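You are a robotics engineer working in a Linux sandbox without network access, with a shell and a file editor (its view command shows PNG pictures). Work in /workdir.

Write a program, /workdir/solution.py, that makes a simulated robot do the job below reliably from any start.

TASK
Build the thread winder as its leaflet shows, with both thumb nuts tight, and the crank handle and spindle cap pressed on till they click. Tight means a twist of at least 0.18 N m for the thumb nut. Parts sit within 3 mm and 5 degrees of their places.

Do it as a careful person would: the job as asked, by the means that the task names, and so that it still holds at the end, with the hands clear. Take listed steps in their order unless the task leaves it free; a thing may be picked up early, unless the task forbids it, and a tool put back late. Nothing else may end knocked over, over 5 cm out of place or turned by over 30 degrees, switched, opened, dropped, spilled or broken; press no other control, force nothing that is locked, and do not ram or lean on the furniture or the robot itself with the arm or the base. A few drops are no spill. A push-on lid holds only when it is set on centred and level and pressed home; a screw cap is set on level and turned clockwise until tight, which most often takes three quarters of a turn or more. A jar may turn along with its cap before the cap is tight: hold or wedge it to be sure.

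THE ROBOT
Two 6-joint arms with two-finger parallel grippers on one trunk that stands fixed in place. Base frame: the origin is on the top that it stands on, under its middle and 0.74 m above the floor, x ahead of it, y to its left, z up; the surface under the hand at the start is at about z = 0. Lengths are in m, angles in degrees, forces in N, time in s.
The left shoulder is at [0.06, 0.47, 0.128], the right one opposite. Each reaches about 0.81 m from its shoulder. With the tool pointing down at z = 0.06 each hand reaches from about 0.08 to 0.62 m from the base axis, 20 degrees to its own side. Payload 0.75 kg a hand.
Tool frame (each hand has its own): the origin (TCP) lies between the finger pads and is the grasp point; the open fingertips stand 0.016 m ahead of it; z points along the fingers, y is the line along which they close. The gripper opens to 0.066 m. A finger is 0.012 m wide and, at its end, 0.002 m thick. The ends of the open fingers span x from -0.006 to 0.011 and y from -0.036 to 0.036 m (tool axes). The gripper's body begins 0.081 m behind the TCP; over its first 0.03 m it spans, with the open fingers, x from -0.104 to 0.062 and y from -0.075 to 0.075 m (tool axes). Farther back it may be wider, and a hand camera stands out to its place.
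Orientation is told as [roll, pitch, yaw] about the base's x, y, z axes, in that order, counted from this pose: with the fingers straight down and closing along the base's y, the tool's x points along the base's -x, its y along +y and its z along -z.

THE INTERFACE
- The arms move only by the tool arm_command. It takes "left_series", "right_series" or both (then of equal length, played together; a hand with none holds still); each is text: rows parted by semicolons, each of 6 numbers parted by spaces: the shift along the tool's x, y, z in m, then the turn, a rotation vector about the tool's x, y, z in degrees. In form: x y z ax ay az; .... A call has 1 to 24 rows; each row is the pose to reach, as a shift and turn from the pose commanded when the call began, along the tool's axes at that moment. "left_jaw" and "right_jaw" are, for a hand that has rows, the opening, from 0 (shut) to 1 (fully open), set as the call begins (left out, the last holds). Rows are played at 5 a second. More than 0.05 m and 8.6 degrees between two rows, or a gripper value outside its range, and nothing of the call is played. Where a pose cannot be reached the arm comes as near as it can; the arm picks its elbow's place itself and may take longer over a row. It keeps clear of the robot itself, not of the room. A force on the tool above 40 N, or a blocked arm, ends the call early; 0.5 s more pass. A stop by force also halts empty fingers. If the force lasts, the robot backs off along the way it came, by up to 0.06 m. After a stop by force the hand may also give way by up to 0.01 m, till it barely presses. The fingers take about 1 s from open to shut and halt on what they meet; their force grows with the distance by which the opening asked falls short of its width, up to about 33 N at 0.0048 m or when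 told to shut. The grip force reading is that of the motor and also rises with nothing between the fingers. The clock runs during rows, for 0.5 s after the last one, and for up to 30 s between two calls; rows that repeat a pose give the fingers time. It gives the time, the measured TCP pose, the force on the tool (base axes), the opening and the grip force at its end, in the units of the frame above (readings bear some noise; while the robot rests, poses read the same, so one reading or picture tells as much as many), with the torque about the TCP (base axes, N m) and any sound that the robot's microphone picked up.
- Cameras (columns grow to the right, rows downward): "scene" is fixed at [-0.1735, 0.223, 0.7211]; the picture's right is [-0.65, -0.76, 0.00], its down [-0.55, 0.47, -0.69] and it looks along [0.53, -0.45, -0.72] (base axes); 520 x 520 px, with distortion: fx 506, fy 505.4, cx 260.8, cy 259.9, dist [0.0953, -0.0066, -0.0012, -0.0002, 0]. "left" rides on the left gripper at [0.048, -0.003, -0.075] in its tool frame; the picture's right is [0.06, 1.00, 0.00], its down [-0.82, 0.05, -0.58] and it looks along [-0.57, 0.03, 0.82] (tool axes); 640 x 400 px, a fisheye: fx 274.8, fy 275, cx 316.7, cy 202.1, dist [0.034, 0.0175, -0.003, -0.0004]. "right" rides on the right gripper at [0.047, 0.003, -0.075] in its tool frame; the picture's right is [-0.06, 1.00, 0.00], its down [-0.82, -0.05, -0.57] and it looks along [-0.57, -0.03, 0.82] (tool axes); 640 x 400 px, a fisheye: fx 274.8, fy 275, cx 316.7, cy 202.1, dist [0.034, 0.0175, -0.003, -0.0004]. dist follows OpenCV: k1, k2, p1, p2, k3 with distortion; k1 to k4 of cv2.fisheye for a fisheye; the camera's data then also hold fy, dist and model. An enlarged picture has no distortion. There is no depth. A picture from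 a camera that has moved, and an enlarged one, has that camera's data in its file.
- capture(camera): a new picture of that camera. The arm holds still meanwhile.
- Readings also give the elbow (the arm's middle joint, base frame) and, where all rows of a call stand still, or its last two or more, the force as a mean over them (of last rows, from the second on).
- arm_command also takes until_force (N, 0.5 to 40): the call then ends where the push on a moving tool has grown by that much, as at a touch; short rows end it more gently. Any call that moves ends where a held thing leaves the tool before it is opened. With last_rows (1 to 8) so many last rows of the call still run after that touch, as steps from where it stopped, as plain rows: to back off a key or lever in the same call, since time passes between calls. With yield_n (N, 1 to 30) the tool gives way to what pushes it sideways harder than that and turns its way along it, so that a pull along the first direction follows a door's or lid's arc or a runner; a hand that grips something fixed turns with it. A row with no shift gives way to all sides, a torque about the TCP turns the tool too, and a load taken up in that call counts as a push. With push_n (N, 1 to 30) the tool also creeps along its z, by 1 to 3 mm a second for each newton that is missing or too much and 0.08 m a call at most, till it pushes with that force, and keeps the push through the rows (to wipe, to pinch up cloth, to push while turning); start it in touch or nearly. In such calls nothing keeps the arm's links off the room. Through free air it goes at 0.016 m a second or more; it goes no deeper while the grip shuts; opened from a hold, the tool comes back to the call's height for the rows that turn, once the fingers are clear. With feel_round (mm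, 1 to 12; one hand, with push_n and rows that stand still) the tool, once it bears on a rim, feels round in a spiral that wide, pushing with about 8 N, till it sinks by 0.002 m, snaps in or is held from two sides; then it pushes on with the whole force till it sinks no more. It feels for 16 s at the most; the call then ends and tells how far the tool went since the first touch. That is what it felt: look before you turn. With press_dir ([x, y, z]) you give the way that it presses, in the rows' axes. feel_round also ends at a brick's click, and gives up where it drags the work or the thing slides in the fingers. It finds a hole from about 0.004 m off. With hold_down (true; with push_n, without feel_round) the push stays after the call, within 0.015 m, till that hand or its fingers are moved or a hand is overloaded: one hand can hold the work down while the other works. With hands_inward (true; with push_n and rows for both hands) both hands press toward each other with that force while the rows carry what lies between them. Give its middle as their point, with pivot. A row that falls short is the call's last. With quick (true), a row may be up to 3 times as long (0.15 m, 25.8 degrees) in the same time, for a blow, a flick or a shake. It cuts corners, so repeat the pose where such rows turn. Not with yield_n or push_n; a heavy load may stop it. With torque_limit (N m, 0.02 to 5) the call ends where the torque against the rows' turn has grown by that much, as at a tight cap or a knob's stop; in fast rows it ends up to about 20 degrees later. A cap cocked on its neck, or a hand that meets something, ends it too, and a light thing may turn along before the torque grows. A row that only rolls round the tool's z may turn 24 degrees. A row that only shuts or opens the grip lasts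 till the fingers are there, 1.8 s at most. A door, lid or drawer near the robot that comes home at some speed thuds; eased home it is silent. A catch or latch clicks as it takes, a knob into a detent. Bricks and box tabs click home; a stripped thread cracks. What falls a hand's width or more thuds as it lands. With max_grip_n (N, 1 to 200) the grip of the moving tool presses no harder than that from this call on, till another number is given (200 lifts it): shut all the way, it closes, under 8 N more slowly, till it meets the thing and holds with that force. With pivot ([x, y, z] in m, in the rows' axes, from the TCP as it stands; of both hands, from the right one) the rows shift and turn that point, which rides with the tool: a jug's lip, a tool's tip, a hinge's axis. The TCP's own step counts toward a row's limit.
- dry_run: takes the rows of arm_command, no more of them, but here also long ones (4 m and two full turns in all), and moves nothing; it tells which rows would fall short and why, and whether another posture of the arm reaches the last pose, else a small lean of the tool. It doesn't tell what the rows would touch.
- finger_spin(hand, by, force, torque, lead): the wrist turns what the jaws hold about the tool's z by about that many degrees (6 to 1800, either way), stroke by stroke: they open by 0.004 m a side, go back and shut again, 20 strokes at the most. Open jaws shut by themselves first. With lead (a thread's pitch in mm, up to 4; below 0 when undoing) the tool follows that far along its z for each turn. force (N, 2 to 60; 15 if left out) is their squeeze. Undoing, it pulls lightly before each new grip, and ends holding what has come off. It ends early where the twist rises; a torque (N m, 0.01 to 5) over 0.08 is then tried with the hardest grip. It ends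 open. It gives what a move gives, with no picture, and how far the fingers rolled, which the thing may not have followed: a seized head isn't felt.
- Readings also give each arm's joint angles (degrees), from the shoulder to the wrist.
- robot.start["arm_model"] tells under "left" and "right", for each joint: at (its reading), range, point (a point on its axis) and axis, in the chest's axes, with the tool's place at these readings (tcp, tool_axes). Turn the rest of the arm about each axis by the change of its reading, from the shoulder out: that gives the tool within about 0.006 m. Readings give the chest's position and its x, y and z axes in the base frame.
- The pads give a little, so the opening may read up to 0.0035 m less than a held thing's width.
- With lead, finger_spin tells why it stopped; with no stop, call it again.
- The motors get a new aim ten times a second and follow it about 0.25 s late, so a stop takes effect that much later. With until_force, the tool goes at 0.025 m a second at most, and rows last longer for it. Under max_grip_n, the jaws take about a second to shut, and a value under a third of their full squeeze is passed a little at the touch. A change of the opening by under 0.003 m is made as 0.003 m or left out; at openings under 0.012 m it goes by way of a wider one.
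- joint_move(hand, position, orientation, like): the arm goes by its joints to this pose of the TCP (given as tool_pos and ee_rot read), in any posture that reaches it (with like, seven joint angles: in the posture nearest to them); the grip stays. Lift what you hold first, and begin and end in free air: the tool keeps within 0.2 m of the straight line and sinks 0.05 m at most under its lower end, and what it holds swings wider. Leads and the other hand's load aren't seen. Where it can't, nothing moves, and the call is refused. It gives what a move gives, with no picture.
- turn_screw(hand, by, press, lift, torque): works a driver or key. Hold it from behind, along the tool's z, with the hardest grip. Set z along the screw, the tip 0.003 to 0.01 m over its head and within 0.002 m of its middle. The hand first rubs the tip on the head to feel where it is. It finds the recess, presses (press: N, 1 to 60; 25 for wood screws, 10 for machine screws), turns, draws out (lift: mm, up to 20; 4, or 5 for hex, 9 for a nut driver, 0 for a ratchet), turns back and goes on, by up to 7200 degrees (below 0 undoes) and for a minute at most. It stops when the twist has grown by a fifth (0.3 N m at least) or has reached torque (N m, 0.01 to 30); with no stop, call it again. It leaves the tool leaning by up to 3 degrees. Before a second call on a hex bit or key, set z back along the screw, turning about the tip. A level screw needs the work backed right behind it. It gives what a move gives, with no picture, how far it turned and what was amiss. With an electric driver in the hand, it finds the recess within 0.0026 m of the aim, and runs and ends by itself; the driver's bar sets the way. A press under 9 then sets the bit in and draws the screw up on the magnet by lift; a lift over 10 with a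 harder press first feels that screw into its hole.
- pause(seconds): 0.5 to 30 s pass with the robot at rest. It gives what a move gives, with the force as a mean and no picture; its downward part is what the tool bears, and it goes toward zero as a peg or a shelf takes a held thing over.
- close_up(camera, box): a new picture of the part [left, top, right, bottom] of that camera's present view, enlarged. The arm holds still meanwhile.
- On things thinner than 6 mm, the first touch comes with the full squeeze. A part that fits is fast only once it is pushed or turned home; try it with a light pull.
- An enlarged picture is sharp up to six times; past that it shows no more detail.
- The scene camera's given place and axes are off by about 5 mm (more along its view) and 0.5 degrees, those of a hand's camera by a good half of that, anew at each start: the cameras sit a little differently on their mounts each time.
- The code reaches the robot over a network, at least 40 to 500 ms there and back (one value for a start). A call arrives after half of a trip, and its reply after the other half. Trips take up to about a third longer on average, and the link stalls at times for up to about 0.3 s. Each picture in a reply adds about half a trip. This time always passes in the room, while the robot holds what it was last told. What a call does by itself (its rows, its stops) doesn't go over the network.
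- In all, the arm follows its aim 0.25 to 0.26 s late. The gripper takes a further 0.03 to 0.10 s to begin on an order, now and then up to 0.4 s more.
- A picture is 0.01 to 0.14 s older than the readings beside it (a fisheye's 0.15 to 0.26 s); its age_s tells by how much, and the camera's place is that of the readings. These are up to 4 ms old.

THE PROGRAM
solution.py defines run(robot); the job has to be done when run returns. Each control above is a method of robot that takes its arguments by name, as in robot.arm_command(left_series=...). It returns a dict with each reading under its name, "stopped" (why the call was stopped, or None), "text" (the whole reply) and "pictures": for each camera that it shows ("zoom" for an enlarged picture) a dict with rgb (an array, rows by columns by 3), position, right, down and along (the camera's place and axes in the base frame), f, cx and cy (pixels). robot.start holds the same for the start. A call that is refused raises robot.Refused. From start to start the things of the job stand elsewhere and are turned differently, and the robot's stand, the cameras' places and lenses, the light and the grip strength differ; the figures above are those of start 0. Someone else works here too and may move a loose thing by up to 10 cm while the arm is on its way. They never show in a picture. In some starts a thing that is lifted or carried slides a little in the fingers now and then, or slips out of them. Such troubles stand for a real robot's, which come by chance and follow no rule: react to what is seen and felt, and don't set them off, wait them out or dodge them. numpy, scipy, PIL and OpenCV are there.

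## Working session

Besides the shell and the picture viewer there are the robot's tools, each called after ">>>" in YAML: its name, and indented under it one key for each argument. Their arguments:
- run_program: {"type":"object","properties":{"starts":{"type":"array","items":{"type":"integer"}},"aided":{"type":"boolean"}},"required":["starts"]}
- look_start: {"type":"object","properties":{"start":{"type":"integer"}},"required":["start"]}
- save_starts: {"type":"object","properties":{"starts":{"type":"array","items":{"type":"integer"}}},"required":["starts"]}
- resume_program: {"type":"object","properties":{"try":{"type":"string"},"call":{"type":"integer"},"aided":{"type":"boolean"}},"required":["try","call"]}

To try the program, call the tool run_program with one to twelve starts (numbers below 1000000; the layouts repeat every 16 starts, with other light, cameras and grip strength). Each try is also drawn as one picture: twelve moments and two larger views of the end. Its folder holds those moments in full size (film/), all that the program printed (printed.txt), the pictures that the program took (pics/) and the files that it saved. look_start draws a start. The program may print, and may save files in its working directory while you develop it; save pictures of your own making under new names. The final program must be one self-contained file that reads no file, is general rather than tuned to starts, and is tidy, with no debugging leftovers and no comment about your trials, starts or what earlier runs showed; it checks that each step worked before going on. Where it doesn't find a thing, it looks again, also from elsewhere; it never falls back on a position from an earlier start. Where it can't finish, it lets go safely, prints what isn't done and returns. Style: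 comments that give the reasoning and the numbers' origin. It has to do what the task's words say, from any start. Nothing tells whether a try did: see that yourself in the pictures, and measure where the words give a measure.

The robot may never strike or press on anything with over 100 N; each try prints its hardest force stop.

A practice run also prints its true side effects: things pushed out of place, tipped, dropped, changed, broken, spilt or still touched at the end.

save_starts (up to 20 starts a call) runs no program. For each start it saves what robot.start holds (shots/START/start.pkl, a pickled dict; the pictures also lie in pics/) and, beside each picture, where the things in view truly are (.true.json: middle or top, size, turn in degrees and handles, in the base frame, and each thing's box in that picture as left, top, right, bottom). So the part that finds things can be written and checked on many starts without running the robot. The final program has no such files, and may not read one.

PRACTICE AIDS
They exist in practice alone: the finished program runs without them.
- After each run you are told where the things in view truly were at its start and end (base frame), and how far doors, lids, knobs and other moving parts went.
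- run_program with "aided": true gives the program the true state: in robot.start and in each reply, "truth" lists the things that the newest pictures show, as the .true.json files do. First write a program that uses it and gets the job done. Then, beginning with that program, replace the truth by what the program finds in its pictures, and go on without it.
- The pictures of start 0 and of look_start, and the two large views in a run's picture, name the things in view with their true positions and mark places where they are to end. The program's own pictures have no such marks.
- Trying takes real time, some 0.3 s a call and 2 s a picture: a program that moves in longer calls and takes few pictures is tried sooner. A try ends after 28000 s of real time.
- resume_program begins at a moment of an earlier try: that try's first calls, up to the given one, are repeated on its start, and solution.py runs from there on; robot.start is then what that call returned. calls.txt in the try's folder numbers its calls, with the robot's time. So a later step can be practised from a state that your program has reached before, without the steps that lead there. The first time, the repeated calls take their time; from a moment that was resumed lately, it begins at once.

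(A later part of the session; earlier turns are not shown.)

```bash
cd /workdir; cat src/d_finder.py src/e_arm.py src/f_hand.py src/g_plan.py
```

```text
# ---------------------------------------------------------------- finding things

CELL = 2.0  # of the top view in which colour patches are sought
TABLE = np.dstack(np.meshgrid(np.arange(-20, 640, CELL), np.arange(-720, 260, CELL), indexing="ij"))


def colours(view):
    """Masks by colour, from the logarithms of red and blue over green, counted from those of the table's wood.

    So counted, grey things have about (-0.15, 0.2), and yellow ones a sum under -0.3 even in full sun.
    """
    if "colours" not in view.cache:
        light = np.log(cv2.GaussianBlur(view.rgb.astype(np.float32), (0, 0), 0.7) + 8)
        tint = np.dstack([light[..., 0] - light[..., 1], light[..., 2] - light[..., 1], light.mean(2)])
        wood = tint[(abs(tint - (0.15, -0.25, 5)) < (0.14, 0.15, 1)).all(2)]
        red, blue, bright = np.moveaxis(tint - (np.median(wood, axis=0) if len(wood) else (0.11, -0.19, 5)), 2, 0)
        grey = (red - blue < -0.22) & (abs(red + blue - 0.05) < 0.15)
        view.cache["colours"] = {
            "blue": (red < -0.24) & (blue > 0.22), "red": (red > 0.3) & (blue > 0.05),
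            "green": (red < -0.35) & (blue < 0.05), "yellow": (red + blue < -0.2) & (red - blue > -0.1),
            "pale": grey & (bright > -0.15), "black": grey & (bright < -0.4)}
    return view.cache["colours"]


def top_view(views, colour, height):
    """The plane at that height from above: 1 where it has the colour, -1 where not, 0 where unseen."""
    plane, total, weights = np.dstack([TABLE, np.full(TABLE.shape[:2], height)]), 0, 1e-3
    for view in views:
        if "free" not in view.cache:
            coarse = np.dstack(np.meshgrid(*[np.arange(0, n, 4) + 1.5 for n in view.size])).reshape(-1, 2)
            far = apply(view.pose, 150 * unit(np.c_[(coarse - view.centre) / view.focal, np.ones(len(coarse))]))
            free = ~np.any([hidden(far, view.pose[:3, 3], solid, 1.0) for solid in view.fingers], axis=0)
            view.cache["free"] = cv2.resize(free.reshape(view.size[1] // 4, -1).astype(np.float32), tuple(view.size))
        pixels = view.project(plane)
        # A steep view counts more: less is hidden in it.
        weight = sample(view.cache["free"], pixels) * view.shows(pixels) * unit(view.pose[:3, 3] - plane)[..., 2] ** 6
        total = total + weight * sample((2 * colours(view)[colour] - 1).astype(np.float32), pixels)
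        weights = weights + weight
    return total / weights


def patches(kind, views, least=0.35):
    """Poses where the views show a patch like the kind's top face, with another colour round it; best first."""
    colour, height, length, width = kind.patch
    plane = top_view(views, colour, height + kind.lies)
    extent = int((np.hypot(length, width) + 10) / CELL)
    grid = CELL * np.dstack(np.meshgrid(*[np.arange(-extent, extent + 1)] * 2, indexing="ij"))
    yaws = np.arange(0, 2 * np.pi if width == 0 else np.pi, min(0.12, 7 / length)) if length else [0.0]
    if width == 0:  # the leaflet faces the robot, so its foot runs across
        yaws = np.pi / 2 + np.arange(-0.5, 0.5, 0.025)
    scores = []
    for yaw in yaws:
        along, aside = np.moveaxis(grid @ rot([0, 0, yaw])[:2, :2], 2, 0)
        out = np.maximum(abs(along) - length, abs(aside) - width) if length else np.hypot(along, aside) - width
        face, rim = out < -0.5, (out > 2) & (out < 8)
        if width == 0:
            face, rim = [(abs(along) < length) & (abs(aside - middle) < 5) for middle in (-5, 7)]
        scores.append(cv2.filter2D(plane, -1, (face / face.sum() - rim / rim.sum()) / 2, borderType=cv2.BORDER_CONSTANT))
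    turn, score = np.argmax(scores, axis=0), np.max(scores, axis=0)
    peaks = np.argwhere((score > least) & (score == cv2.dilate(score, np.ones((9, 9)))))
    found = [(score[i, j], flat(*TABLE[i, j], kind.lies, yaws[turn[i, j]] - (np.pi / 2 if width == 0 else 0)))
             for i, j in peaks]
    return sorted(found, key=lambda f: -f[0])


def identify(kind, pose, views, others=(), shift=2.5, tilt=0.3):
    """Fits the kind near a patch; the patch tells nothing of a turn, or only of half a turn."""
    long = kind.patch[2] > 0
    if long:
        turns, yaw = [0] if kind.name == "leaflet" else [0, np.pi], 3
    else:
        count = int(np.ceil(kind.period / (45 * DEG))) or 1
        turns, yaw = np.arange(count) * kind.period / count, kind.period / count / DEG / 2
    doubt = spread(2 * shift if long else shift, tilt, yaw, 0.6 * shift + 0.4 * kind.lies)
    fits = [locate(kind.shape, pose @ flat(yaw=turn), views, doubt, others, tries=1 + long) for turn in turns]
    return max(fits, key=lambda fit: fit.share)


def recognise(views, things):
    """The things, and with them what the views show of each kind that is still missing.

    A patch's score and the share of matching edges sum to 1.3 to 1.9 for a part, and seldom to
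    more than 1.2 for what only looks like it.
    """
    things = list(things)
    for kind in KINDS.values():
        wanted, found = kind.count - sum(thing.kind is kind for thing in things), []
        solids = [solid for thing in things for solid in thing.solids()]
        free = [(score, pose) for score, pose in (patches(kind, views) if wanted > 0 else ())
                if not any(hidden(pose[None, :3, 3] + UP, pose[:3, 3] + 300 * UP, solid, 0)[0] for solid in solids)]
        for score, pose in free[:wanted + 4]:
            fit = identify(kind, pose, views, solids)
            log("    candidate", kind.name, "%.2f %.2f n %d" % (score, fit.share, fit.count), fit.pose[:3, 3])  # dev
            fresh = all(norm((fit.pose - other)[:2, 3]) > kind.patch[3] for _, other in found)
            if fresh and fit.share > 0.47 and fit.count > 40 and score + fit.share > 1.2:
                found.append((score + fit.share, fit.pose))
            if sum(total > 1.5 for total, _ in found) >= wanted:
                break
        things += [Thing(kind, pose) for _, pose in sorted(found, key=lambda f: -f[0])[:wanted]]
    return things
# ---------------------------------------------------------------- the arm

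JOINTS = [0, 1, 3, 4, 5, 6]  # the third of the seven readings is no joint


class Kinematics:
    """The arm's joints as the start's model gives them."""

    def __init__(self, start, side):
        model, chest = start["arm_model"][side], 1000 * np.array(start["chest position"])
        self.zero = DEG * np.array(model["at"])[JOINTS]
        self.limits = DEG * np.array(model["range"])[JOINTS].T
        self.axes = unit(np.array(model["axis"])[JOINTS])
        self.points = 1000 * np.array(model["point"])[JOINTS] + chest
        self.tool = frame(nearest_rotation(np.transpose(model["tool_axes"])), 1000 * np.array(model["tcp"]) + chest)

    def forward(self, joints):
        """The tool's pose and its Jacobian."""
        turn, shift, axes, points = np.eye(3), np.zeros(3), [], []
        for axis, point, angle in zip(self.axes, self.points, joints - self.zero):
            axes.append(turn @ axis)
            points.append(turn @ point + shift)
            turn = turn @ rot(axis * angle)
            shift = points[-1] - turn @ point
        pose = frame(turn, shift) @ self.tool
        return pose, np.c_[np.cross(axes, pose[:3, 3] - points), axes].T

    def solve(self, goal, joints):
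        """The joint angles near the given ones that reach the goal, or None."""
        for _ in range(30):
            pose, jacobian = self.forward(joints)
            error = np.r_[goal[:3, 3] - pose[:3, 3], rotvec(goal[:3, :3] @ pose[:3, :3].T)]
            if norm(error[:3]) < 0.002 and norm(error[3:]) < 1e-5:
                return joints
            step = np.linalg.solve(jacobian, error)
            joints = joints + step / max(1, abs(step).max() / 0.4)
        return None


class Calibration:
    """Joint offsets and the camera's mount, fitted so that all views of the base agree.

    The readings are off by degrees, but nearly all of that is one fixed offset in each joint.
    """

    def __init__(self, kinematics, mount):
        self.kinematics, self.offsets = kinematics, np.zeros(6)
        self.mount = self.finger_mount = mount
        self.bases, self.sightings = [], []

    def add(self, joints, camera, fit):
        """Takes in the base as fitted from this camera pose."""
        seen = inv(fit.pose) @ camera
        # Neighbouring edge points err alike, hence the factor; 0.3 mm and 0.08 degrees is the arm's play.
        lever = carried(fit.pose, camera)
        doubt = 8 * lever @ inv(fit.information + np.diag(spread(30, 10, 10) ** -2)) @ lever.T
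        weight = inv(doubt + np.diag(spread(0.3, 0.08, 0.08) ** 2))
        self.sightings.append((joints, seen, weight, len(self.bases) - 1))
        for _ in range(4):
            self.improve()

    def improve(self):
        # Ties to what is known beforehand: small offsets, the mount as seen at the fingers, and
        # a base that lies flat on the table.
        doubts = np.concatenate([np.full(6, 3 * DEG), spread(0.5, 0.3, 0.3)] + [spread(1e3, 0.05, 1e3, 0.5)] * len(self.bases))
        known = [self.offsets, untwist(inv(self.finger_mount) @ self.mount)]
        known += [untwist(inv(flat(b[0, 3], b[1, 3], 0, yaw_of(b))) @ b) for b in self.bases]
        normal, pull = np.diag(doubts ** -2), -np.concatenate(known) / doubts ** 2
        for joints, seen, weight, index in self.sightings:
            tool, jacobian = self.kinematics.forward(joints + self.offsets)
            camera, base = tool @ self.mount, self.bases[index]
            error = untwist(inv(camera) @ base @ seen)
            effect = np.zeros((6, len(doubts)))
            effect[:, :6] = carried(frame(at=tool[:3, 3]), camera) @ jacobian
            effect[:, 6:12] = np.eye(6)
            effect[:, 12 + 6 * index:18 + 6 * index] = -carried(base, camera)
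            trust = weight / (1 + error @ weight @ error / 20)
            normal += effect.T @ trust @ effect
            pull += effect.T @ trust @ error
        step = np.linalg.solve(normal, pull).reshape(-1, 6)
        self.offsets = self.offsets + step[0]
        self.mount = self.mount @ twist(step[1])
        self.bases = [base @ twist(change) for base, change in zip(self.bases, step[2:])]


def carried(source, target):
    """Turns a small twist of one frame into that of another frame which is fixed to it."""
    between = inv(target) @ source
    matrix = np.kron(np.eye(2), between[:3, :3])
    matrix[:3, 3:] = np.cross(between[:3, 3], between[:3, :3].T).T
    return matrix


class Hand:
    """The right arm, steered joint by joint, and its camera.

    A joint rests anywhere within the slack of its friction around its aim plus a sag. So each move
    aims past the goal by that slack, and its last row goes back to the middle, where nothing creeps.
    Slack and sag begin at their usual values and are learnt from where the joints come to rest.
    """

    STIFFNESS = 1000 * np.array([70, 115, 130, 70, 22, 22])  # N mm a radian, from pressing on the table

    def __init__(self, robot):
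        self.robot, self.kinematics = robot, Kinematics(robot.start, "right")
        self.sag = DEG * np.array([0, 0.7, 0.5, 0, 0, 0])
        self.slack = DEG * np.array([0.3, 0.5, 0.4, 0.17, 0.15, 0.2])
        self.clicks = 0
        self.take(robot.start)
        self.aim, self.aim_known = self.read - self.sag, False
        self.lens = View(robot.start["pictures"]["right"])
        self.calibration = Calibration(self.kinematics, inv(self.kinematics.forward(self.read)[0]) @ self.lens.pose)

    def take(self, reply):
        """The tool's pose is read more finely than the joints are, so they are worked back from it."""
        axes = Rotation.from_euler("xyz", reply["right_ee_rot"], degrees=True).as_matrix() @ DOWN
        rough = DEG * np.array(reply["right_joint angles"])[JOINTS]
        fine = self.kinematics.solve(frame(axes, 1000 * np.array(reply["right_tool_pos"])), rough)
        self.read = rough if fine is None else fine
        self.reply, self.gap = reply, 1000 * reply["right_finger_gap"]
        self.twist = -axes[:, 2] @ reply["right_torque"]  # N m against a clockwise roll
        self.clicks += "snap" in str(reply.get("heard"))
        return reply

    @property
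    def joints(self):
        return self.read + self.calibration.offsets

    @property
    def pose(self):
        return self.kinematics.forward(self.joints)[0]

    def reach(self, goal, near=None):
        """Joint angles for the pose, or None; a nearly straight elbow would not follow well."""
        if near is None:
            dx, dy, _ = apply(goal, (0, 0, -200)) - self.kinematics.points[0]
            bearing = np.arctan2(dy, dx)
            near = np.array([bearing, 0.5, 1.1, 0, 1.6, wrap(bearing - yaw_of(goal @ frame(DOWN)))])
        joints = self.kinematics.solve(goal, near)
        if joints is None:
            return None
        low, high = self.kinematics.limits + DEG * np.array([[3, 3, 8, 3, 3, 3], [-3, -3, -3, -3, -8, -3]])
        read = joints - self.calibration.offsets
        return joints if (read > low).all() and (read < high).all() and joints[2] > low[2] else None

    def play(self, aims, pace=40, **options):
        """Plays joint aims as rows, with more rows between them where a step would be too long."""
        forward, rows, last = self.kinematics.forward, [], self.aim
        for aim in aims:
            speeds = np.array([forward(joints)[1] @ (aim - last) for joints in np.linspace(last, aim, 5)])
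            count = int(np.linalg.norm(speeds.reshape(-1, 2, 3) / [[pace], [7.4 * DEG]], axis=2).max()) + 1
            rows += list(np.linspace(last, aim, count + 1)[1:])
            last = aim
        for part in np.array_split(rows, (len(rows) + 23) // 24):
            back = inv(forward(self.aim)[0])
            steps = [untwist(back @ forward(aim)[0]) / np.repeat([1000, DEG], 3) for aim in part]
            self.take(self.robot.arm_command(right_series="; ".join(" ".join(f"{v:.6f}" for v in s) for s in steps), **options))
            self.aim = part[-1]
            log("      play", len(part), "t", self.reply["time_s"], "F", self.reply["right_contact_force"], "gap %.1f" % self.gap, "off", (self.read - self.aim - self.sag) / DEG, self.reply["stopped"] or "", *extra(self.reply))  # dev
            if self.reply["stopped"] or "out of reach" in self.reply["text"]:
                self.aim, self.aim_known = self.read - self.sag, False
                return False
        return True

    def swing(self, pose):
        """Goes by the joints to a pose as it is read; the aim is then known for certain."""
        angles = Rotation.from_matrix(pose[:3, :3] @ DOWN).as_euler("xyz", degrees=True)
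        self.take(self.robot.joint_move(hand="right", position=list(pose[:3, 3] / 1000), orientation=list(angles)))
        aim = self.kinematics.solve(pose, self.read)
        self.aim, self.aim_known = self.read - self.sag if aim is None else aim, True
        self.rest()

    def follow(self, path, learn=True, **options):
        """Moves through the joint angles of the path."""
        aims, last = [], self.joints
        for joints in path:
            way = np.sign(joints - last) * (abs(joints - last) > 0.06 * DEG)
            middle = joints - self.calibration.offsets - self.sag
            aims.append(middle + way * self.slack)
            last = joints
        done = self.play(aims + [aims[-1], middle], **options)
        miss = path[-1] - self.joints
        if done and learn and abs(miss).max() < 2 * DEG:
            self.sag -= 0.3 * miss * abs(way)
            self.slack = np.clip(self.slack + 0.05 * way * miss, 0.05 * DEG, 0.9 * DEG)
        return done

    def through(self, poses, **options):
        path = [self.joints]
        for pose in poses:
            path.append(self.kinematics.solve(pose, path[-1]))
            if path[-1] is None:
                raise Trouble("a pose on the way is out of reach")
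        return self.follow(path[1:], **options)

    def line(self, goal, step=12, **options):
        """Moves the tool straight to the pose."""
        start = self.pose
        change = untwist(inv(start) @ goal)
        shares = np.linspace(0, 1, int(max(norm(change[:3]) / step, norm(change[3:]) / (7 * DEG))) + 2)[1:]
        return self.through([start @ twist(share * change) for share in shares], **options)

    def error(self, goal, points):
        """How far the worst of these points of the tool is from its place; height counts a third."""
        return np.linalg.norm((apply(self.pose, points) - apply(goal, points)) * (1, 1, 1 / 3), axis=1).max()

    def settle(self, goal, points, within, tries=5, learn=True):
        self.line(goal, learn=learn)
        trace = [self.error(goal, points)]  # dev
        for _ in range(tries):
            if self.error(goal, points) < within:
                break
            self.line(goal)
            trace.append(self.error(goal, points))  # dev
        log("    settle", np.array(trace), "sag", self.sag / DEG, "slack", self.slack / DEG)  # dev
        return self.error(goal, points)

    def press(self, goal, force):
        """Aims at the pose with a downward force on top; aiming deeper instead would push sideways too."""
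        joints = self.kinematics.solve(goal, self.joints)
        aim = joints - self.calibration.offsets - self.sag - force * self.kinematics.forward(joints)[1][2] / self.STIFFNESS
        return self.play([aim, aim], pace=3)

    def jaws(self, gap, **options):
        self.play([self.aim], right_jaw=min(gap / 66, 1), **options)
        return self.gap

    def roll(self, poses, gap):
        """Sets the fingers and gives them 0.6 s, then rolls through the poses; the wrist stays wound up."""
        path = [self.joints]
        for pose in poses:
            path.append(self.kinematics.solve(pose, path[-1]))
        way = np.sign(path[-1][5] - path[0][5]) * np.eye(6)[5]
        aims = [joints - self.calibration.offsets - self.sag + way * self.slack for joints in path[1:]]
        if gap is None:
            return self.play(aims)
        return self.play([self.aim] * 3 + aims, right_jaw=gap / 66)

    def rest(self):
        self.take(self.robot.pause(seconds=0.5))

    def box(self, points, least=90):
        """A square part of the camera's picture that holds the points."""
        self.lens.pose = self.pose @ self.calibration.mount
        pixels = self.lens.project(np.asarray(points))
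        half = np.clip(np.ptp(pixels, axis=0).max() / 2 + 8, least, 180)
        middle = np.clip((pixels.min(0) + pixels.max(0)) / 2, np.array([60, 0]) + half, np.array([580, 400]) - half)
        return [int(v) for v in np.r_[middle - half, middle + half]]

    def look(self, *boxes):
        """Enlarged pictures (the whole one for None); taken again if a joint slipped meanwhile."""
        for _ in range(3):
            before = self.pose
            views = [View(self.robot.close_up(camera="right", box=box)["pictures"]["zoom"] if box else
                          self.robot.capture(camera="right")["pictures"]["right"]) for box in boxes]
            self.rest()
            if self.error(before, [(0, 0, 60)]) < 0.5:
                break
            log("    look again", self.error(before, [(0, 0, 60)]))  # dev
        for view in views:
            view.pose = self.pose @ self.calibration.mount
            view.fingers = [moved(solid, self.pose) for solid in finger_shape(self.gap).solids]
        return views


# ---------------------------------------------------------------- planning

PAD = 4.5  # the middle of the pads lies this far off the tool's axis, toward the camera
BODY = [corners((-104, 62), (-75, 75), (-81, -111)),  # as the robot's data give it
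        corners((30, 68), (-22, 22), (-62, -100)),  # the camera
        corners((-55, 55), (-55, 55), (-111, -245))]  # the wrist


class Room:
    """Tells how far the gripper, and what it holds, stay from the things, the table and the robot itself.

    The robot's own limits are from dry runs: the first joint stops at 76.7 degrees and the elbow at
    161, a slim outline of the gripper is kept out of an eight-sided block about the arm's foot, and
    the camera's mast stands at the origin.
    """

    MAST = np.array([(0, 0, z, 50) for z in range(0, 400, 15)])

    def __init__(self, hand, things, gap, load=()):
        self.hand, self.bulk = hand, np.concatenate([thing.bulk() for thing in things] + [self.MAST])
        solids = finger_shape(gap).solids + [hull(box) for box in BODY] + list(load)
        self.planes, self.starts = np.concatenate(solids), np.cumsum([0] + [len(solid) for solid in solids[:-1]])
        self.outline = corners((-25, 31), (-68, 68), [-83]) + corners((-102, -60, 50), (-21, 21), [-81])
        for back in range(0, 91, 15):
            side = gap / 2 - 1 + 0.3 * back
            self.outline += corners((2.8 - 0.36 * back, 2.8 + 0.28 * back), (-side, side), [16 - back])

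    def own(self, joints):
        """The robot goes by the aim, not by where the arm truly is."""
        kinematics, aim = self.hand.kinematics, joints - self.hand.calibration.offsets - self.hand.sag
        x, y, z = abs(apply(kinematics.forward(aim)[0], self.outline) - kinematics.points[0] * (1, 1, 0)).T
        foot = np.max([x - 114, y - 103, (x + y) / np.sqrt(2) - 120, z - 92.4], axis=0).min()
        return min(foot, 400 * (76.3 * DEG - aim[0]), 200 * (160.5 * DEG - aim[2]))

    def at(self, joints, floor=-np.inf):
        """What lies wholly under the floor does not count."""
        tool = self.hand.kinematics.forward(joints)[0]
        near = (self.bulk[:, 2] > floor) & (np.hypot(*(self.bulk[:, :2] - tool[:2, 3]).T) < 260)
        points = apply(inv(tool), self.bulk[near, :3])
        distances = np.maximum.reduceat(points @ self.planes[:, :3].T + self.planes[:, 3], self.starts, axis=1)
        things = (distances.min(1) - self.bulk[near, 3]).min(initial=99)
        return min(things, apply(tool, np.concatenate(BODY))[:, 2].min(), self.own(joints))

    def ease(self, floor, tool, *aways):
        """The room on the straight ways between the poses, up to the 14 mm that are plenty."""
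        joints = self.hand.reach(tool)
        ends = [None if joints is None else self.hand.reach(away, joints) for away in aways]
        if any(end is None for end in ends):
            return -99
        steps = [joints] + [step for end in ends for step in np.linspace(end, joints, 3, False)]
        # A wrist near the end of its roll and a nearly straight elbow leave little for corrections.
        strain = 0.3 * abs(joints[5]) + 0.1 * max(0, abs(joints[5]) / DEG - 150) + 0.1 * max(0, 35 - joints[2] / DEG)
        return min(14, *[self.at(step, floor) for step in steps]) - strain


def posed(x, y, z, pitch=0, yaw=0):
    """A pose of the tool, with the angles in degrees."""
    return frame(rot([0, 0, yaw * DEG]) @ rot([0, pitch * DEG, 0]) @ DOWN, (x, y, z))


def lifted(pose, by):
    return flat(z=by) @ pose


def backed(tool, by):
    return tool @ flat(z=-by)


class Grasp:
    """The tool's pose on a part; a positive pitch leans the body toward the camera's side."""

    def __init__(self, kind, grip, yaw, pitch):
        axes = rot([0, 0, yaw]) @ rot([0, -pitch, 0]) @ DOWN
        depth = np.clip((kind.height - grip.tips) / 2, 3, 8)
        tool = frame(axes, (grip.x, 0, 0) - axes @ (PAD, 0, 16 - depth))
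        self.tool = lifted(tool, grip.tips - apply(tool, [(0, 0, 16), (11, 0, 16)])[:, 2].min())
        self.grip, self.hover = grip, max(45, kind.height - grip.tips + 15)

    def ease(self, room, part, rise):
        """The room for coming at the part in that pose along the tool, and for lifting it."""
        tool = part @ self.tool
        return room.ease(part[2, 3] + self.grip.tips - 1, tool, backed(tool, self.hover), *[lifted(tool, rise)][:rise > 0])


def raised(hand, joints, level):
    """The same pose at that height, drawn in toward the shoulder as far as the reach asks."""
    pose = hand.kinematics.forward(joints)[0]
    inward = np.r_[unit((hand.kinematics.points[0] - pose[:3, 3])[:2]), 0]
    for shift in range(0, 240, 12):
        found = hand.reach(frame(at=shift * inward + UP * max(level - pose[2, 3], 0)) @ pose, joints)
        if found is not None:
            return found
    return joints


def between(a, b, step=2.5 * DEG):
    """Joint angles from a to b; the wrist's joints swing things less than the arm's do."""
    return np.linspace(a, b, int(abs((b - a) * (1, 1, 1, 0.4, 0.4, 0.4)).max() / step) + 2)[1:]


def route(hand, room, goal, least=0):
    """Up, across and down to the goal's joint angles, no higher than it takes to pass with room to spare."""
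    start, ways = hand.joints, []
    low = min(hand.kinematics.forward(joints)[0][2, 3] for joints in (start, goal))
    ends = room.at(start), room.at(goal)
    for rise in [r for r in (0, 20, 45, 75, 110, 150) if r >= least]:
        way = [start, raised(hand, start, low + rise), raised(hand, goal, low + rise), goal]
        steps = np.concatenate([between(a, b) for a, b in zip(way[:-1], way[1:])])
        places = np.array([hand.kinematics.forward(joints)[0][:3, 3] for joints in (start, *steps, goal)])
        # 18 mm are wanted on the way, and less only close to an end that has less itself.
        wanted = np.min([0.8 * end + 0.15 * np.linalg.norm(places[1:-1] - place, axis=1)
                         for end, place in zip(ends, places[[0, -1]])], axis=0)
        ways.append((min(np.array([room.at(joints) for joints in steps]) - np.minimum(wanted, 18)), way))
        if ways[-1][0] >= 0:
            break
    spare, way = max(ways, key=lambda w: w[0])
    log("    route rise", rise, "spare %.1f" % spare, "ends", np.array(ends))  # dev
    return way[1:]
```

```bash
cd /workdir; cat src/h_build.py src/i_run.py
```

```text
# ---------------------------------------------------------------- the job

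class Place:
    """Where a part goes: on which host, where its underside ends and first meets the pin, and at what turn.

    snug is where it first fits closely; proud is how far it stays over its seat until it is fastened.
    """

    def __init__(self, name, host, xy, seat, entry, yaw=None, snug=None, proud=0.0):
        self.kind, self.host, self.xy, self.seat, self.entry = KINDS[name], host, xy, seat, entry
        self.snug, self.proud = snug or entry, proud
        self.yaw = None if yaw is None else yaw * DEG
        self.thing, self.end = None, self.yaw or 0.0  # the part, once it is on its pin, and its turn
        self.sits, self.turned = False, 0


def on_pin(name, seat, yaw=None, pin=None, proud=0.0):
    x, y, _, tip = PINS[pin or name]
    return Place(name, "base", (x, y), seat, tip, yaw, proud=proud)


def leaflet_steps():
    """The gears' turns put a tooth of the white gear into a gap on either side."""
    return [on_pin("red gear", 17.8, 7.5), on_pin("green gear", 17.8, 15), on_pin("white gear", 17.8, 0),
            on_pin("sleeve", 16, pin="stud A"), on_pin("sleeve", 16, pin="stud B"),
            Place("bridge", "base", (-39.55, 0.35), 33.1, 116.8, 0, snug=58.8),
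            on_pin("thumb nut", 40.6, pin="stud A", proud=5.6), on_pin("thumb nut", 40.6, pin="stud B", proud=5.6),
            Place("core", "green gear", (0, 0), 26, 99), Place("crank", "red gear", (0, 0), 41, 52, 0, proud=2.0),
            Place("cap", "green gear", (0, 0), 89.5, 99, proud=2.0),
            on_pin("tension disc", 16), on_pin("tension disc", 25), on_pin("thread guide", 16, 0), on_pin("spool", 16)]


NUDGES = [(0, 0, 0), (0, 0, 0), (1, 0, 1), (-1, 0, -1), (0, 1, 1), (0, -1, -1)]
FINGERS, WIDE = [190, 90, 450, 350], [140, 0, 500, 360]  # parts of the picture: the fingers, and all that is sharp
# From this height the open fingers leave a strip of table free that is 210 wide; the strips cover the arm's reach.
LOOKOUTS = [(270, -220, 270, 15), (330, -220, 250, -10), (270, -35, 235, 10), (270, -420, 270, 15), (280, -560, 270, 10)]
# Turned and shifted, so that the fingers and the tall parts hide other places.
MORE_LOOKOUTS = [(280, -520, 260, 10, -50), (300, -360, 260, 10, 50), (300, -140, 260, 10, -50), (250, -60, 250, 0, 50)]


class Builder:
    def __init__(self, robot):
        self.hand, self.things = Hand(robot), []
        self.held = None  # the thing in the fingers; with it go its grasp, its pose in the tool and its home
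        self.grasp = self.hold = self.home = None

    def named(self, name):
        return [thing for thing in self.things if thing.kind.name == name]

    @property
    def base(self):
        return self.named("base")[0]

    def others(self, thing=None):
        return [other for other in self.things if other is not thing and other is not self.held]

    def seat(self, place, yaw):
        """The part's pose in its place; the yaw counts from the base's x."""
        host = self.named(place.host)[0].pose
        return host @ flat(*place.xy, place.seat, yaw - yaw_of(inv(self.base.pose) @ host))

    # ---- looking

    def screens(self, thing, views):
        """The solids that may stand between the camera and the thing."""
        points = thing.bulk()[::3, :3]
        return [solid for other in self.things if other is not thing for solid in other.solids()
                if any(hidden(points, view.pose[:3, 3], solid, 6).any() for view in views)]

    def fit(self, thing, views, doubt, least=0.45, guesses=()):
        """The thing's pose. A true fit matches 0.6 to 0.9 of the edges; with less, it is sought more widely."""
        screens, best = self.screens(thing, views), Fit(None)
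        for pose, wider in [(thing.pose, 1), (thing.pose, 4)] + [(guess, 2) for guess in guesses]:
            fit = locate(thing.kind.shape, pose, views, doubt * wider, screens, tries=1 + wider)
            if fit.share > best.share + 0.1:
                best = fit
                log("    fit", thing.kind.name, wider, "share %.2f n %d" % (fit.share, fit.count), "moved", vec(inv(thing.pose) @ fit.pose), "sd", np.sqrt(np.diag(inv(fit.information / 8 + np.diag(doubt ** -2)))) / np.repeat([1, DEG], 3))  # dev
            if best.share > 0.6:
                break
        snap(thing.kind.name, views, [(thing.kind.shape, thing.pose if best.pose is None else best.pose, screens)])  # dev
        if best.share < least:
            raise Trouble(f"the {thing.kind.name} is not where it should be")
        return best.pose

    def shift_base(self, pose):
        change = pose @ inv(self.base.pose)
        for thing in self.things:
            if thing.fitted:
                thing.pose = change @ thing.pose

    def find_base(self, views, shift, tilt):
        kind = KINDS["base"]
        fits = [identify(kind, pose, views, (), shift, tilt) for _, pose in patches(kind, views, 0.25)[:2]]
        log("  base", np.array([f.share for f in fits]))  # dev
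        return max(fits, key=lambda fit: fit.share, default=Fit(None))

    def calibrate(self):
        """Finds the base, and calibrates the arm on views of it from all sides."""
        hand, calibration = self.hand, self.hand.calibration
        for lookout in LOOKOUTS + MORE_LOOKOUTS:
            hand.swing(posed(*lookout))
            if lookout is LOOKOUTS[0]:
                view = hand.look(FINGERS)[0]
                view.pose, view.fingers = calibration.mount, []
                fit = locate(finger_shape(hand.gap), np.eye(4), [view], spread(2.5, 1, 1), tries=3)
                log("  fingers", fit.share, vec(fit.pose))  # dev
                calibration.mount = calibration.finger_mount = inv(fit.pose) @ calibration.mount
            views = hand.look(None)
            fit = self.find_base(views, 8, 3)
            if fit.share > 0.55:
                break
        else:
            raise Trouble("the base is nowhere to be seen")
        calibration.bases.append(fit.pose)
        calibration.add(hand.read, views[0].pose, fit)
        x, y = calibration.bases[-1][:2, 3]
        for lookout in ((x - 20, y, 150), (x, y + 50, 150, 0, -90), (x, y - 50, 150, 0, 90), (x, y + 60, 150, 20, -60),
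                        (x + 20, y - 200, 270, 15)):
            hand.swing(posed(*lookout))
            views = hand.look(None)
            fit = locate(KINDS["base"].shape, calibration.bases[-1], views, spread(6, 2, 2), tries=4)
            log("  calib share %.2f" % fit.share, vec(inv(calibration.bases[-1]) @ fit.pose))  # dev
            if fit.share > 0.5:
                calibration.add(hand.read, views[0].pose, fit)
        self.things = [Thing(KINDS["base"], calibration.bases[-1], True)]
        log("  offsets", calibration.offsets / DEG, "mount", vec(inv(calibration.finger_mount) @ calibration.mount))  # dev

    def survey(self, thorough=False):
        """Finds the base and all loose things anew; what is missing is sought from further lookouts."""
        hand, views = self.hand, []
        for lookouts in [LOOKOUTS + MORE_LOOKOUTS] if thorough else [LOOKOUTS, MORE_LOOKOUTS]:
            for pose in [posed(*lookout) for lookout in lookouts]:
                if hand.reach(pose) is not None:
                    self.travel(pose, 66, 150 * (hand.pose[2, 3] < 200))
                    views += hand.look(WIDE)
            try:
                self.shift_base(self.fit(self.base, views, spread(2, 0.1, 1, 1)))
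            except Trouble:
                fit = self.find_base(views, 2.5, 0.3)
                if fit.share > 0.35:
                    self.shift_base(fit.pose)
            self.things = recognise(views, [thing for thing in self.things if thing.fitted or not thing.kind.count])
            missing = [kind.name for kind in KINDS.values() if len(self.named(kind.name)) < kind.count]
            log("  survey: missing", missing, [(t.kind.name, *t.pose[:2, 3].round().tolist()) for t in self.things if not t.fitted])  # dev
            if not missing:
                break

    # ---- moving

    def load(self):
        return [moved(solid, self.hold) for solid in self.held.kind.shape.solids] if self.held else []

    def check_hold(self):
        slidelog(self)  # dev
        if self.held and self.hand.gap < self.grasp.grip.width - 5:
            lost, self.held = self.held, None
            self.things.remove(lost)
            raise Trouble(f"the {lost.kind.name} slipped out of the fingers")

    def travel(self, goal, gap=None, rise=0):
        """Takes the tool to the pose, over whatever is in the way."""
        hand = self.hand
        joints = hand.reach(goal)
        if joints is None:
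            raise Trouble("a pose is out of reach")
        if not hand.aim_known:
            hand.swing(hand.kinematics.forward(hand.read - hand.sag)[0])
        way = route(hand, Room(hand, self.others(), max(hand.gap, gap or 0), self.load()), joints, rise)
        # The arm trails its aim; a corner that is given twice is not cut.
        arrived = hand.follow([way[0], way[0], way[1], way[1], way[2]], **({"right_jaw": gap / 66} if gap else {}))
        self.check_hold()
        if not arrived:
            raise Trouble("the arm was stopped on its way")

    # ---- taking a part

    def choose(self, thing, place):
        """The grasp, and the part's turn in its place, that leave the most room at both ends."""
        kind, others = thing.kind, self.others(thing)
        best = (-50, None, None)
        for rank, grip in enumerate(kind.grips):
            taking, leaving = Room(self.hand, others, grip.opening), Room(self.hand, others, grip.width + 8)
            turns = np.arange(0, 2 * np.pi, grip.across)
            ends = turns if place.yaw is None else place.yaw + np.arange(0, 2 * np.pi, kind.period)
            for pitch in (0, 8, -8, 15, -15, 22, -22, 30, -30, 38, -38, 45):
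                cost, known = 0.25 * abs(pitch) + 7 * rank, {}
                if best[0] > 13 - cost:
                    break
                for turn in turns:
                    grasp = Grasp(kind, grip, turn, pitch * DEG)
                    first = grasp.ease(taking, thing.pose, 0)
                    for end in ends if first - cost > best[0] - 1 else ():
                        key = round(wrap(turn + end) / (5 * DEG))
                        if key not in known:
                            known[key] = grasp.ease(leaving, self.seat(place, end), place.entry - place.seat + 14)
                        score = min(first, known[key]) + 0.05 * (first + known[key] - 28) - cost
                        if score > best[0]:
                            best = (score, grasp, end)
                            note = (rank, pitch, turn / DEG, end / DEG, first, known[key])  # dev
        if best[1] is None:
            raise Trouble(f"the {kind.name} is out of reach")
        log("  choose", kind.name, "score %.1f" % best[0], "grip,pitch,turn,end,src,dst", np.array(note), "at", thing.pose[:3, 3])  # dev
        self.note = note  # dev
        return best[1:]

    def approach(self, thing, place):
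        """Hovers over the part and measures it; if it lies otherwise than was thought, the grasp is chosen anew."""
        hand, kind = self.hand, thing.kind
        for _ in range(3):
            grasp, end = self.choose(thing, place)
            planned = thing.pose @ grasp.tool
            self.travel(backed(planned, grasp.hover), grasp.grip.opening)
            views = hand.look(hand.box(thing.bulk()[:, :3]))
            before = thing.pose
            if 0 < kind.period < 2 * np.pi:  # from afar, teeth and the guide's eye may have been misread
                thing.pose = identify(kind, thing.pose, views, self.screens(thing, views), 3, 0.5).pose
            pose = self.fit(thing, views, spread(3, 0.5, 3 * bool(kind.period), 2), 0.5)
            turn = yaw_of(inv(before) @ pose)
            thing.pose = pose @ flat(yaw=(wrap(turn, kind.period) if kind.period else 0) - turn)
            change = untwist(inv(planned) @ thing.pose @ grasp.tool)
            if norm(change[:3]) < 7 and norm(change[3:]) < 8 * DEG:
                break
        return grasp, end

    def pick(self, thing, grasp, lift):
        hand, kind = self.hand, thing.kind
        goal = thing.pose @ grasp.tool
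        hand.line(backed(goal, grasp.hover))
        if hand.settle(goal, [(0, 0, 10)], 1.0, 8) > 3:
            raise Trouble(f"the fingers do not get at the {kind.name}")
        hand.jaws(0)
        log("  gripped", hand.gap, hand.reply["right_grasp_force"])  # dev
        if abs(hand.gap - grasp.grip.width + 1.2) > 3:  # the pads give by 1.2
            raise Trouble(f"the fingers missed the {kind.name}")
        self.held, self.grasp, self.hold = thing, grasp, inv(hand.pose) @ thing.pose
        self.hold[1, 3] -= apply(self.hold, (grasp.grip.x, 0, 0))[1]  # the fingers have centred it
        if not thing.fitted:
            self.home = thing.pose
        if kind.name == "bridge" and not thing.fitted and thing.pose[2, 3] > 5 and not self.named("rest"):
            self.things.append(Thing(KINDS["rest"], thing.pose))
        thing.fitted = False
        slidelog(self)  # dev
        away = hand.reach(lifted(hand.pose, lift), hand.joints)
        hand.line(backed(hand.pose, 25) if away is None else lifted(hand.pose, lift))
        self.check_hold()

    # ---- setting it in its place

    def vantage(self, above, host, entry):
        """A free pose near the one above the place, from which the host's edges fix its entry best."""
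        hand, room = self.hand, Room(self.hand, self.others(), self.hand.gap, self.load())
        start, choices = hand.reach(above), [(9.0, above)]
        if start is None:
            raise Trouble("the place is out of reach")
        axes = rot([0, 0, yaw_of(above @ frame(DOWN))])
        own = finger_shape(hand.gap).solids + self.load()
        around = [solid for thing in self.others(host) if thing.fitted for solid in thing.solids()]
        lever, least = carried(host.pose, entry), min(10, room.at(start) - 1)
        note = None  # dev
        for shift in corners((0, 14, 28, 45), (0, -25, 25), (0, 22, 50)):
            pose = frame(at=axes @ shift) @ above
            joints = hand.reach(pose, start)
            if joints is None or min(room.at(step) for step in np.linspace(joints, start, 3, False)) < least:
                continue
            hand.lens.pose = pose @ hand.calibration.mount
            points, _, normals = outline(hand.lens, host.kind.shape, host.pose, [moved(solid, pose) for solid in own] + around)
            moves = sensitivity(hand.lens, host.pose, points, normals)
            doubt = lever @ inv(moves.T @ moves / 12 + np.diag(spread(2, 0.5, 1, 1.5) ** -2)) @ lever.T
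            # The readings drift by about 0.4 mm over 100 mm of the way back.
            choices.append((np.sqrt(doubt[0, 0] + doubt[1, 1]) + 0.004 * norm(shift), pose))
            if choices[-1][0] == min(c[0] for c in choices): note = shift  # dev
        log("    vantage", len(choices), "cost %.2f" % min(c[0] for c in choices), note)  # dev
        return min(choices, key=lambda choice: choice[0])[1]

    def measure_hold(self, views):
        """The part may have slid along the pads, or swung about them."""
        hand, thing = self.hand, self.held
        thing.pose, pads = hand.pose @ self.hold, hand.pose @ flat(PAD, 0, 10)
        slides = sorted(corners([0], (0, -12, 12, -24, 24, -36, 36), (0, 4, 8, 12, 16, 20, 24, -4)), key=lambda s: abs(s[1]) / 2 + abs(s[2]))
        guesses = [pads @ frame(rot([0, swing * DEG, 0]), (0, 0, slide)) @ inv(pads) @ thing.pose for _, swing, slide in slides[1:]]
        thing.pose = self.fit(thing, views, spread(1, 1.5, 3 * bool(thing.kind.period), 0.8), 0.45, guesses)
        self.hold = inv(hand.pose) @ thing.pose

    def sight(self, place, end):
        """Measures the part in the fingers and its place, from a little beside that."""
        hand, thing, host = self.hand, self.held, self.named(place.host)[0]
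        entry = lifted(self.seat(place, end), place.entry - place.seat)
        self.travel(self.vantage(lifted(entry, 14) @ inv(self.hold), host, entry))
        thing.pose = hand.pose @ self.hold
        views = hand.look(None, hand.box(np.r_[thing.bulk()[:, :3], [entry[:3, 3]]]))
        self.check_hold()
        self.measure_hold(views[1:])
        self.shift_base(self.fit(self.base, views, spread(2, 0.3, 0.7, 1.5)))
        if host is not self.base:
            host.pose = self.fit(host, views, spread(0.3, 0.7, 2, 0.2), 0.3)

    def insert(self, place, end):
        """Lowers the part in short steps; where it is held up, it is lifted a little and tried a bit aside.

        Every move lands about 0.6 mm off and the pins' chamfers catch 1.5 mm, so now and then one misses.
        """
        hand, name = self.hand, place.kind.name
        seat, until = self.seat(place, end), place.proud - 2
        points = apply(self.hold, [(-100, 0, 0), (100, 0, 0)] if name == "bridge" else [(0, 0, 0)])
        turn = {"bridge": 0.4, "white gear": 3}.get(name, 0) * DEG
        top = height = place.snug - place.seat
        hand.line(lifted(seat, place.entry - place.seat + 12) @ inv(self.hold))
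        for x, y, yaw in NUDGES:
            def goal(level):
                return seat @ flat(x, y, level, yaw * turn) @ inv(self.hold)

            free, height = height >= top - 1, height + 3
            hand.settle(goal(height), points, 0.55, 5 if free else 0, free)
            while True:
                height = max(height - 4.5, until)
                hand.line(goal(height), learn=False)
                self.check_hold()
                now = (inv(seat) @ hand.pose @ self.hold)[:3, 3]
                log("    down %.1f" % height, vec(inv(seat) @ hand.pose @ self.hold))  # dev
                aside = now[2] > top - 1 and np.hypot(*(now[:2] - (x, y))) > 2.2
                if now[2] > until + 4.5 and (now[2] > height + 3.8 or aside):
                    break
                if height == until:
                    return True
            height = now[2]
        return False

    def release(self):
        hand, thing = self.hand, self.held
        thing.pose, self.held = hand.pose @ self.hold, None
        hand.jaws(self.grasp.grip.width + 10)
        hand.line(backed(hand.pose, self.grasp.hover))

    def is_down(self, place, end):
        """Whether the part itself went down, and not only the fingers along it."""
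        hand, thing = self.hand, self.held
        thing.pose = hand.pose @ self.hold
        self.measure_hold(hand.look(hand.box(thing.bulk()[:, :3])))
        off = inv(self.seat(place, end)) @ thing.pose
        log("  down", vec(off))  # dev
        return off[2, 3] < place.proud + 4

    def inspect(self, place):
        """Looks at the part on its pin from where the hand is; whether it is down and turned as it should be."""
        thing, kind = place.thing, place.kind
        views = self.hand.look(None, self.hand.box(thing.bulk()[:, :3]))
        self.shift_base(self.fit(self.base, views, spread(2, 0.3, 0.7, 1.5)))
        yaw = 10 if kind.name == "thumb nut" else 3 * bool(kind.period)
        seat = self.seat(place, yaw_of(inv(self.base.pose) @ thing.pose))
        thing.pose = lifted(seat, (inv(seat) @ thing.pose)[2, 3])
        thing.pose = self.fit(thing, views[1:], spread(0.5, 1, yaw, 3), 0.4)
        off = inv(self.seat(place, place.end)) @ thing.pose
        log("  placed", kind.name, vec(off))  # dev
        turn = wrap(yaw_of(off), kind.period) if kind.name in ("crank", "thread guide") else 0
        return off[2, 3] < place.proud + 3.5 and abs(turn) < 3.5 * DEG

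    def set(self, place):
        """Fetches a part and lets it down into its place; one that sits badly there is taken up again."""
        hand, name = self.hand, place.kind.name
        loose = [thing for thing in self.named(name) if not thing.fitted]
        if not (place.thing or loose):
            raise Trouble(f"no {name} is to be seen")
        thing = place.thing or min(loose, key=lambda other: other.pose[0, 3])
        grasp, end = self.approach(thing, place)
        if place.thing and self.inspect(place):
            return
        over = (inv(self.seat(place, end)) @ thing.pose)[2, 3]
        lift, place.thing = place.entry - place.seat - over + 12 if place.thing else 20, None
        self.pick(thing, grasp, lift)
        for _ in range(3):
            self.sight(place, end)
            if self.insert(place, end) and self.is_down(place, end):
                break
            hand.line(lifted(self.seat(place, end), place.entry - place.seat + 12) @ inv(self.hold))
        else:
            raise Trouble(f"the {name} does not go on")
        self.release()
        place.thing, place.end, thing.fitted = thing, end, True
        if not self.inspect(place):
            raise Trouble(f"the {name} does not sit right")

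    # ---- fastening

    def stroke(self, nut):
        """The tool's poses on the nut, in clockwise steps of 6 degrees, through the longest free stroke."""
        hand, grip = self.hand, nut.kind.grips[0]
        room, rolls = Room(hand, self.others(nut), grip.width + 8), []
        for yaw in np.arange(0, 360, 6) * DEG:
            tool = flat(*nut.pose[:3, 3] - 0.5 * UP) @ Grasp(nut.kind, grip, yaw, 0).tool
            joints = hand.reach(tool)
            if joints is not None and room.at(joints, nut.pose[2, 3] + 4) > 3:
                rolls.append((joints[5], tool))
        rolls.sort(key=lambda roll: roll[0])
        runs = np.split(np.arange(len(rolls)), np.flatnonzero(np.diff([roll for roll, _ in rolls]) > 9 * DEG) + 1)
        run = max(runs, key=len)
        log("  stroke runs", [(round(rolls[r[0]][0] / DEG), round(rolls[r[-1]][0] / DEG)) for r in runs if len(r)])  # dev
        if len(run) < 4:
            raise Trouble("there is no room to turn a thumb nut")
        return [rolls[i][1] for i in run[max(len(run) - 20, 0) // 2:][:20]]

    def tighten(self, place):
        """Turns the nut stroke by stroke, at the end in single steps, until its twist has risen enough.

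        Seated, it stiffens by 0.066 N m a step. When the last five readings lie 0.15 over the wrist's
        friction on average, the last one is near 0.28 N m; the fingers would slip from 0.38 on.
        """
        hand, nut, wide = self.hand, place.thing, place.kind.grips[0].width + 8
        nut.pose = self.seat(place, 0)
        stroke, twists, level = self.stroke(nut), [], max(place.proud - place.turned / 360, 0)
        self.travel(lifted(stroke[0], 30), wide)
        hand.settle(lifted(stroke[0], level), [(0, 0, 10)], 0.8)
        while len(twists) < 200:
            level = max(place.proud - place.turned / 360, 0)  # the pitch is 1 mm
            poses = [lifted(tool, level - 0.3) for tool in stroke[1:]]
            steps = [poses] if place.turned + 6 * len(poses) < 5.3 * 360 else [[pose] for pose in poses]
            for step in steps:
                if not hand.roll(step, 0 if step is steps[0] else None) or abs(hand.gap - wide + 9) > 3:
                    raise Trouble("the fingers lost a thumb nut")
                place.turned += 6 * len(step)
                twists.append(hand.twist)
                log("    twist %d %.2f gap %.1f" % (place.turned, hand.twist, hand.gap), vec(inv(step[-1]) @ hand.pose))  # dev
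                if len(twists) > 9 and np.mean(twists[-5:]) > np.median(twists) + 0.15:
                    hand.jaws(wide)
                    hand.line(lifted(hand.pose, 45))
                    log("  tight", place.turned)  # dev
                    return
            hand.roll([lifted(tool, level) for tool in stroke[-2::-1]], wide)
            if hand.error(lifted(stroke[0], level), [(0, 0, 10)]) > 1.5:
                hand.settle(lifted(stroke[0], level), [(0, 0, 10)], 1, 2)
        raise Trouble("a thumb nut does not get tight")

    def press_home(self, place):
        """Presses on the part's top with the shut fingertips, harder and harder, until it clicks."""
        hand, room = self.hand, Room(self.hand, self.others(), 0)
        top = flat(*apply(self.seat(place, place.end), (0, 0, 15.2)))
        tools = [top @ posed(0, 0, 0, 0, yaw) @ flat(-5.5, 0, -16) for yaw in range(0, 360, 15)]
        tool = max(tools, key=lambda tool: room.ease(top[2, 3] + 2, tool, lifted(tool, 20)))
        self.travel(lifted(tool, 15), 0.01)
        hand.settle(lifted(tool, 3), [(5.5, 0, 16)], 0.8)
        clicks = hand.clicks
        for force in (0, 6, 10, 14, 18, 22):
            going = hand.press(tool, force)
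            log("    press", force, vec(inv(tool) @ hand.pose), hand.reply["right_contact_force"], extra(hand.reply))  # dev
            if hand.clicks > clicks or not going:
                break
        hand.press(tool, 0)
        hand.line(lifted(tool, 45), right_jaw=0.6)
        log("  pressed", self.inspect(place))  # dev
        if hand.clicks == clicks:
            raise Trouble(f"the {place.kind.name} does not click")

    # ---- the whole job

    def put_back(self):
        """Sets what the fingers hold down where it came from."""
        goal = self.home @ inv(self.hold)
        self.travel(lifted(goal, 20))
        self.hand.settle(lifted(goal, 5), [(0, 0, 10)], 1.5, 2)
        self.hand.line(lifted(goal, -0.5), learn=False)
        self.release()

    def recover(self):
        """Gets the hand empty and clear, and takes stock."""
        hand = self.hand
        if self.held:
            self.put_back()
        elif hand.pose[2, 3] < 150:
            hand.jaws(min(hand.gap + 10, 66))
            hand.line(backed(hand.pose, 45))
        self.survey(True)

    def mount(self, place):
        clicks = self.hand.clicks
        for attempt in range(5):
            try:
                if attempt:
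                    self.recover()
                if not place.sits:
                    self.set(place)
                    place.sits = True
                if place.kind.name == "thumb nut":
                    self.tighten(place)
                if place.kind.name in ("crank", "cap") and self.hand.clicks == clicks:
                    self.press_home(place)
                return
            except Trouble as trouble:
                print(f"{place.kind.name}: {trouble}")
                log("  TROUBLE", place.kind.name, trouble, "call", self.hand.robot.n)  # dev
        raise Trouble(f"the {place.kind.name} could not be mounted")


def run(robot):
    builder, places, done = Builder(robot), leaflet_steps(), 0
    try:
        robot.joint_move(hand="left", position=[0.2, 0.4, 0.28], orientation=[0, 0, 0])
        builder.calibrate()
        builder.survey()
        for place in places:
            builder.mount(place)
            done += 1
    except (Trouble, robot.Refused) as trouble:
        print(f"Stopped: {trouble}. Not done: {', '.join(place.kind.name for place in places[done:])}.")
    try:
        if builder.held:
            builder.put_back()
        builder.travel(posed(*LOOKOUTS[0]), 66, 150)
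    except (Trouble, robot.Refused) as trouble:
        print(f"The hand may not be clear: {trouble}.")
```

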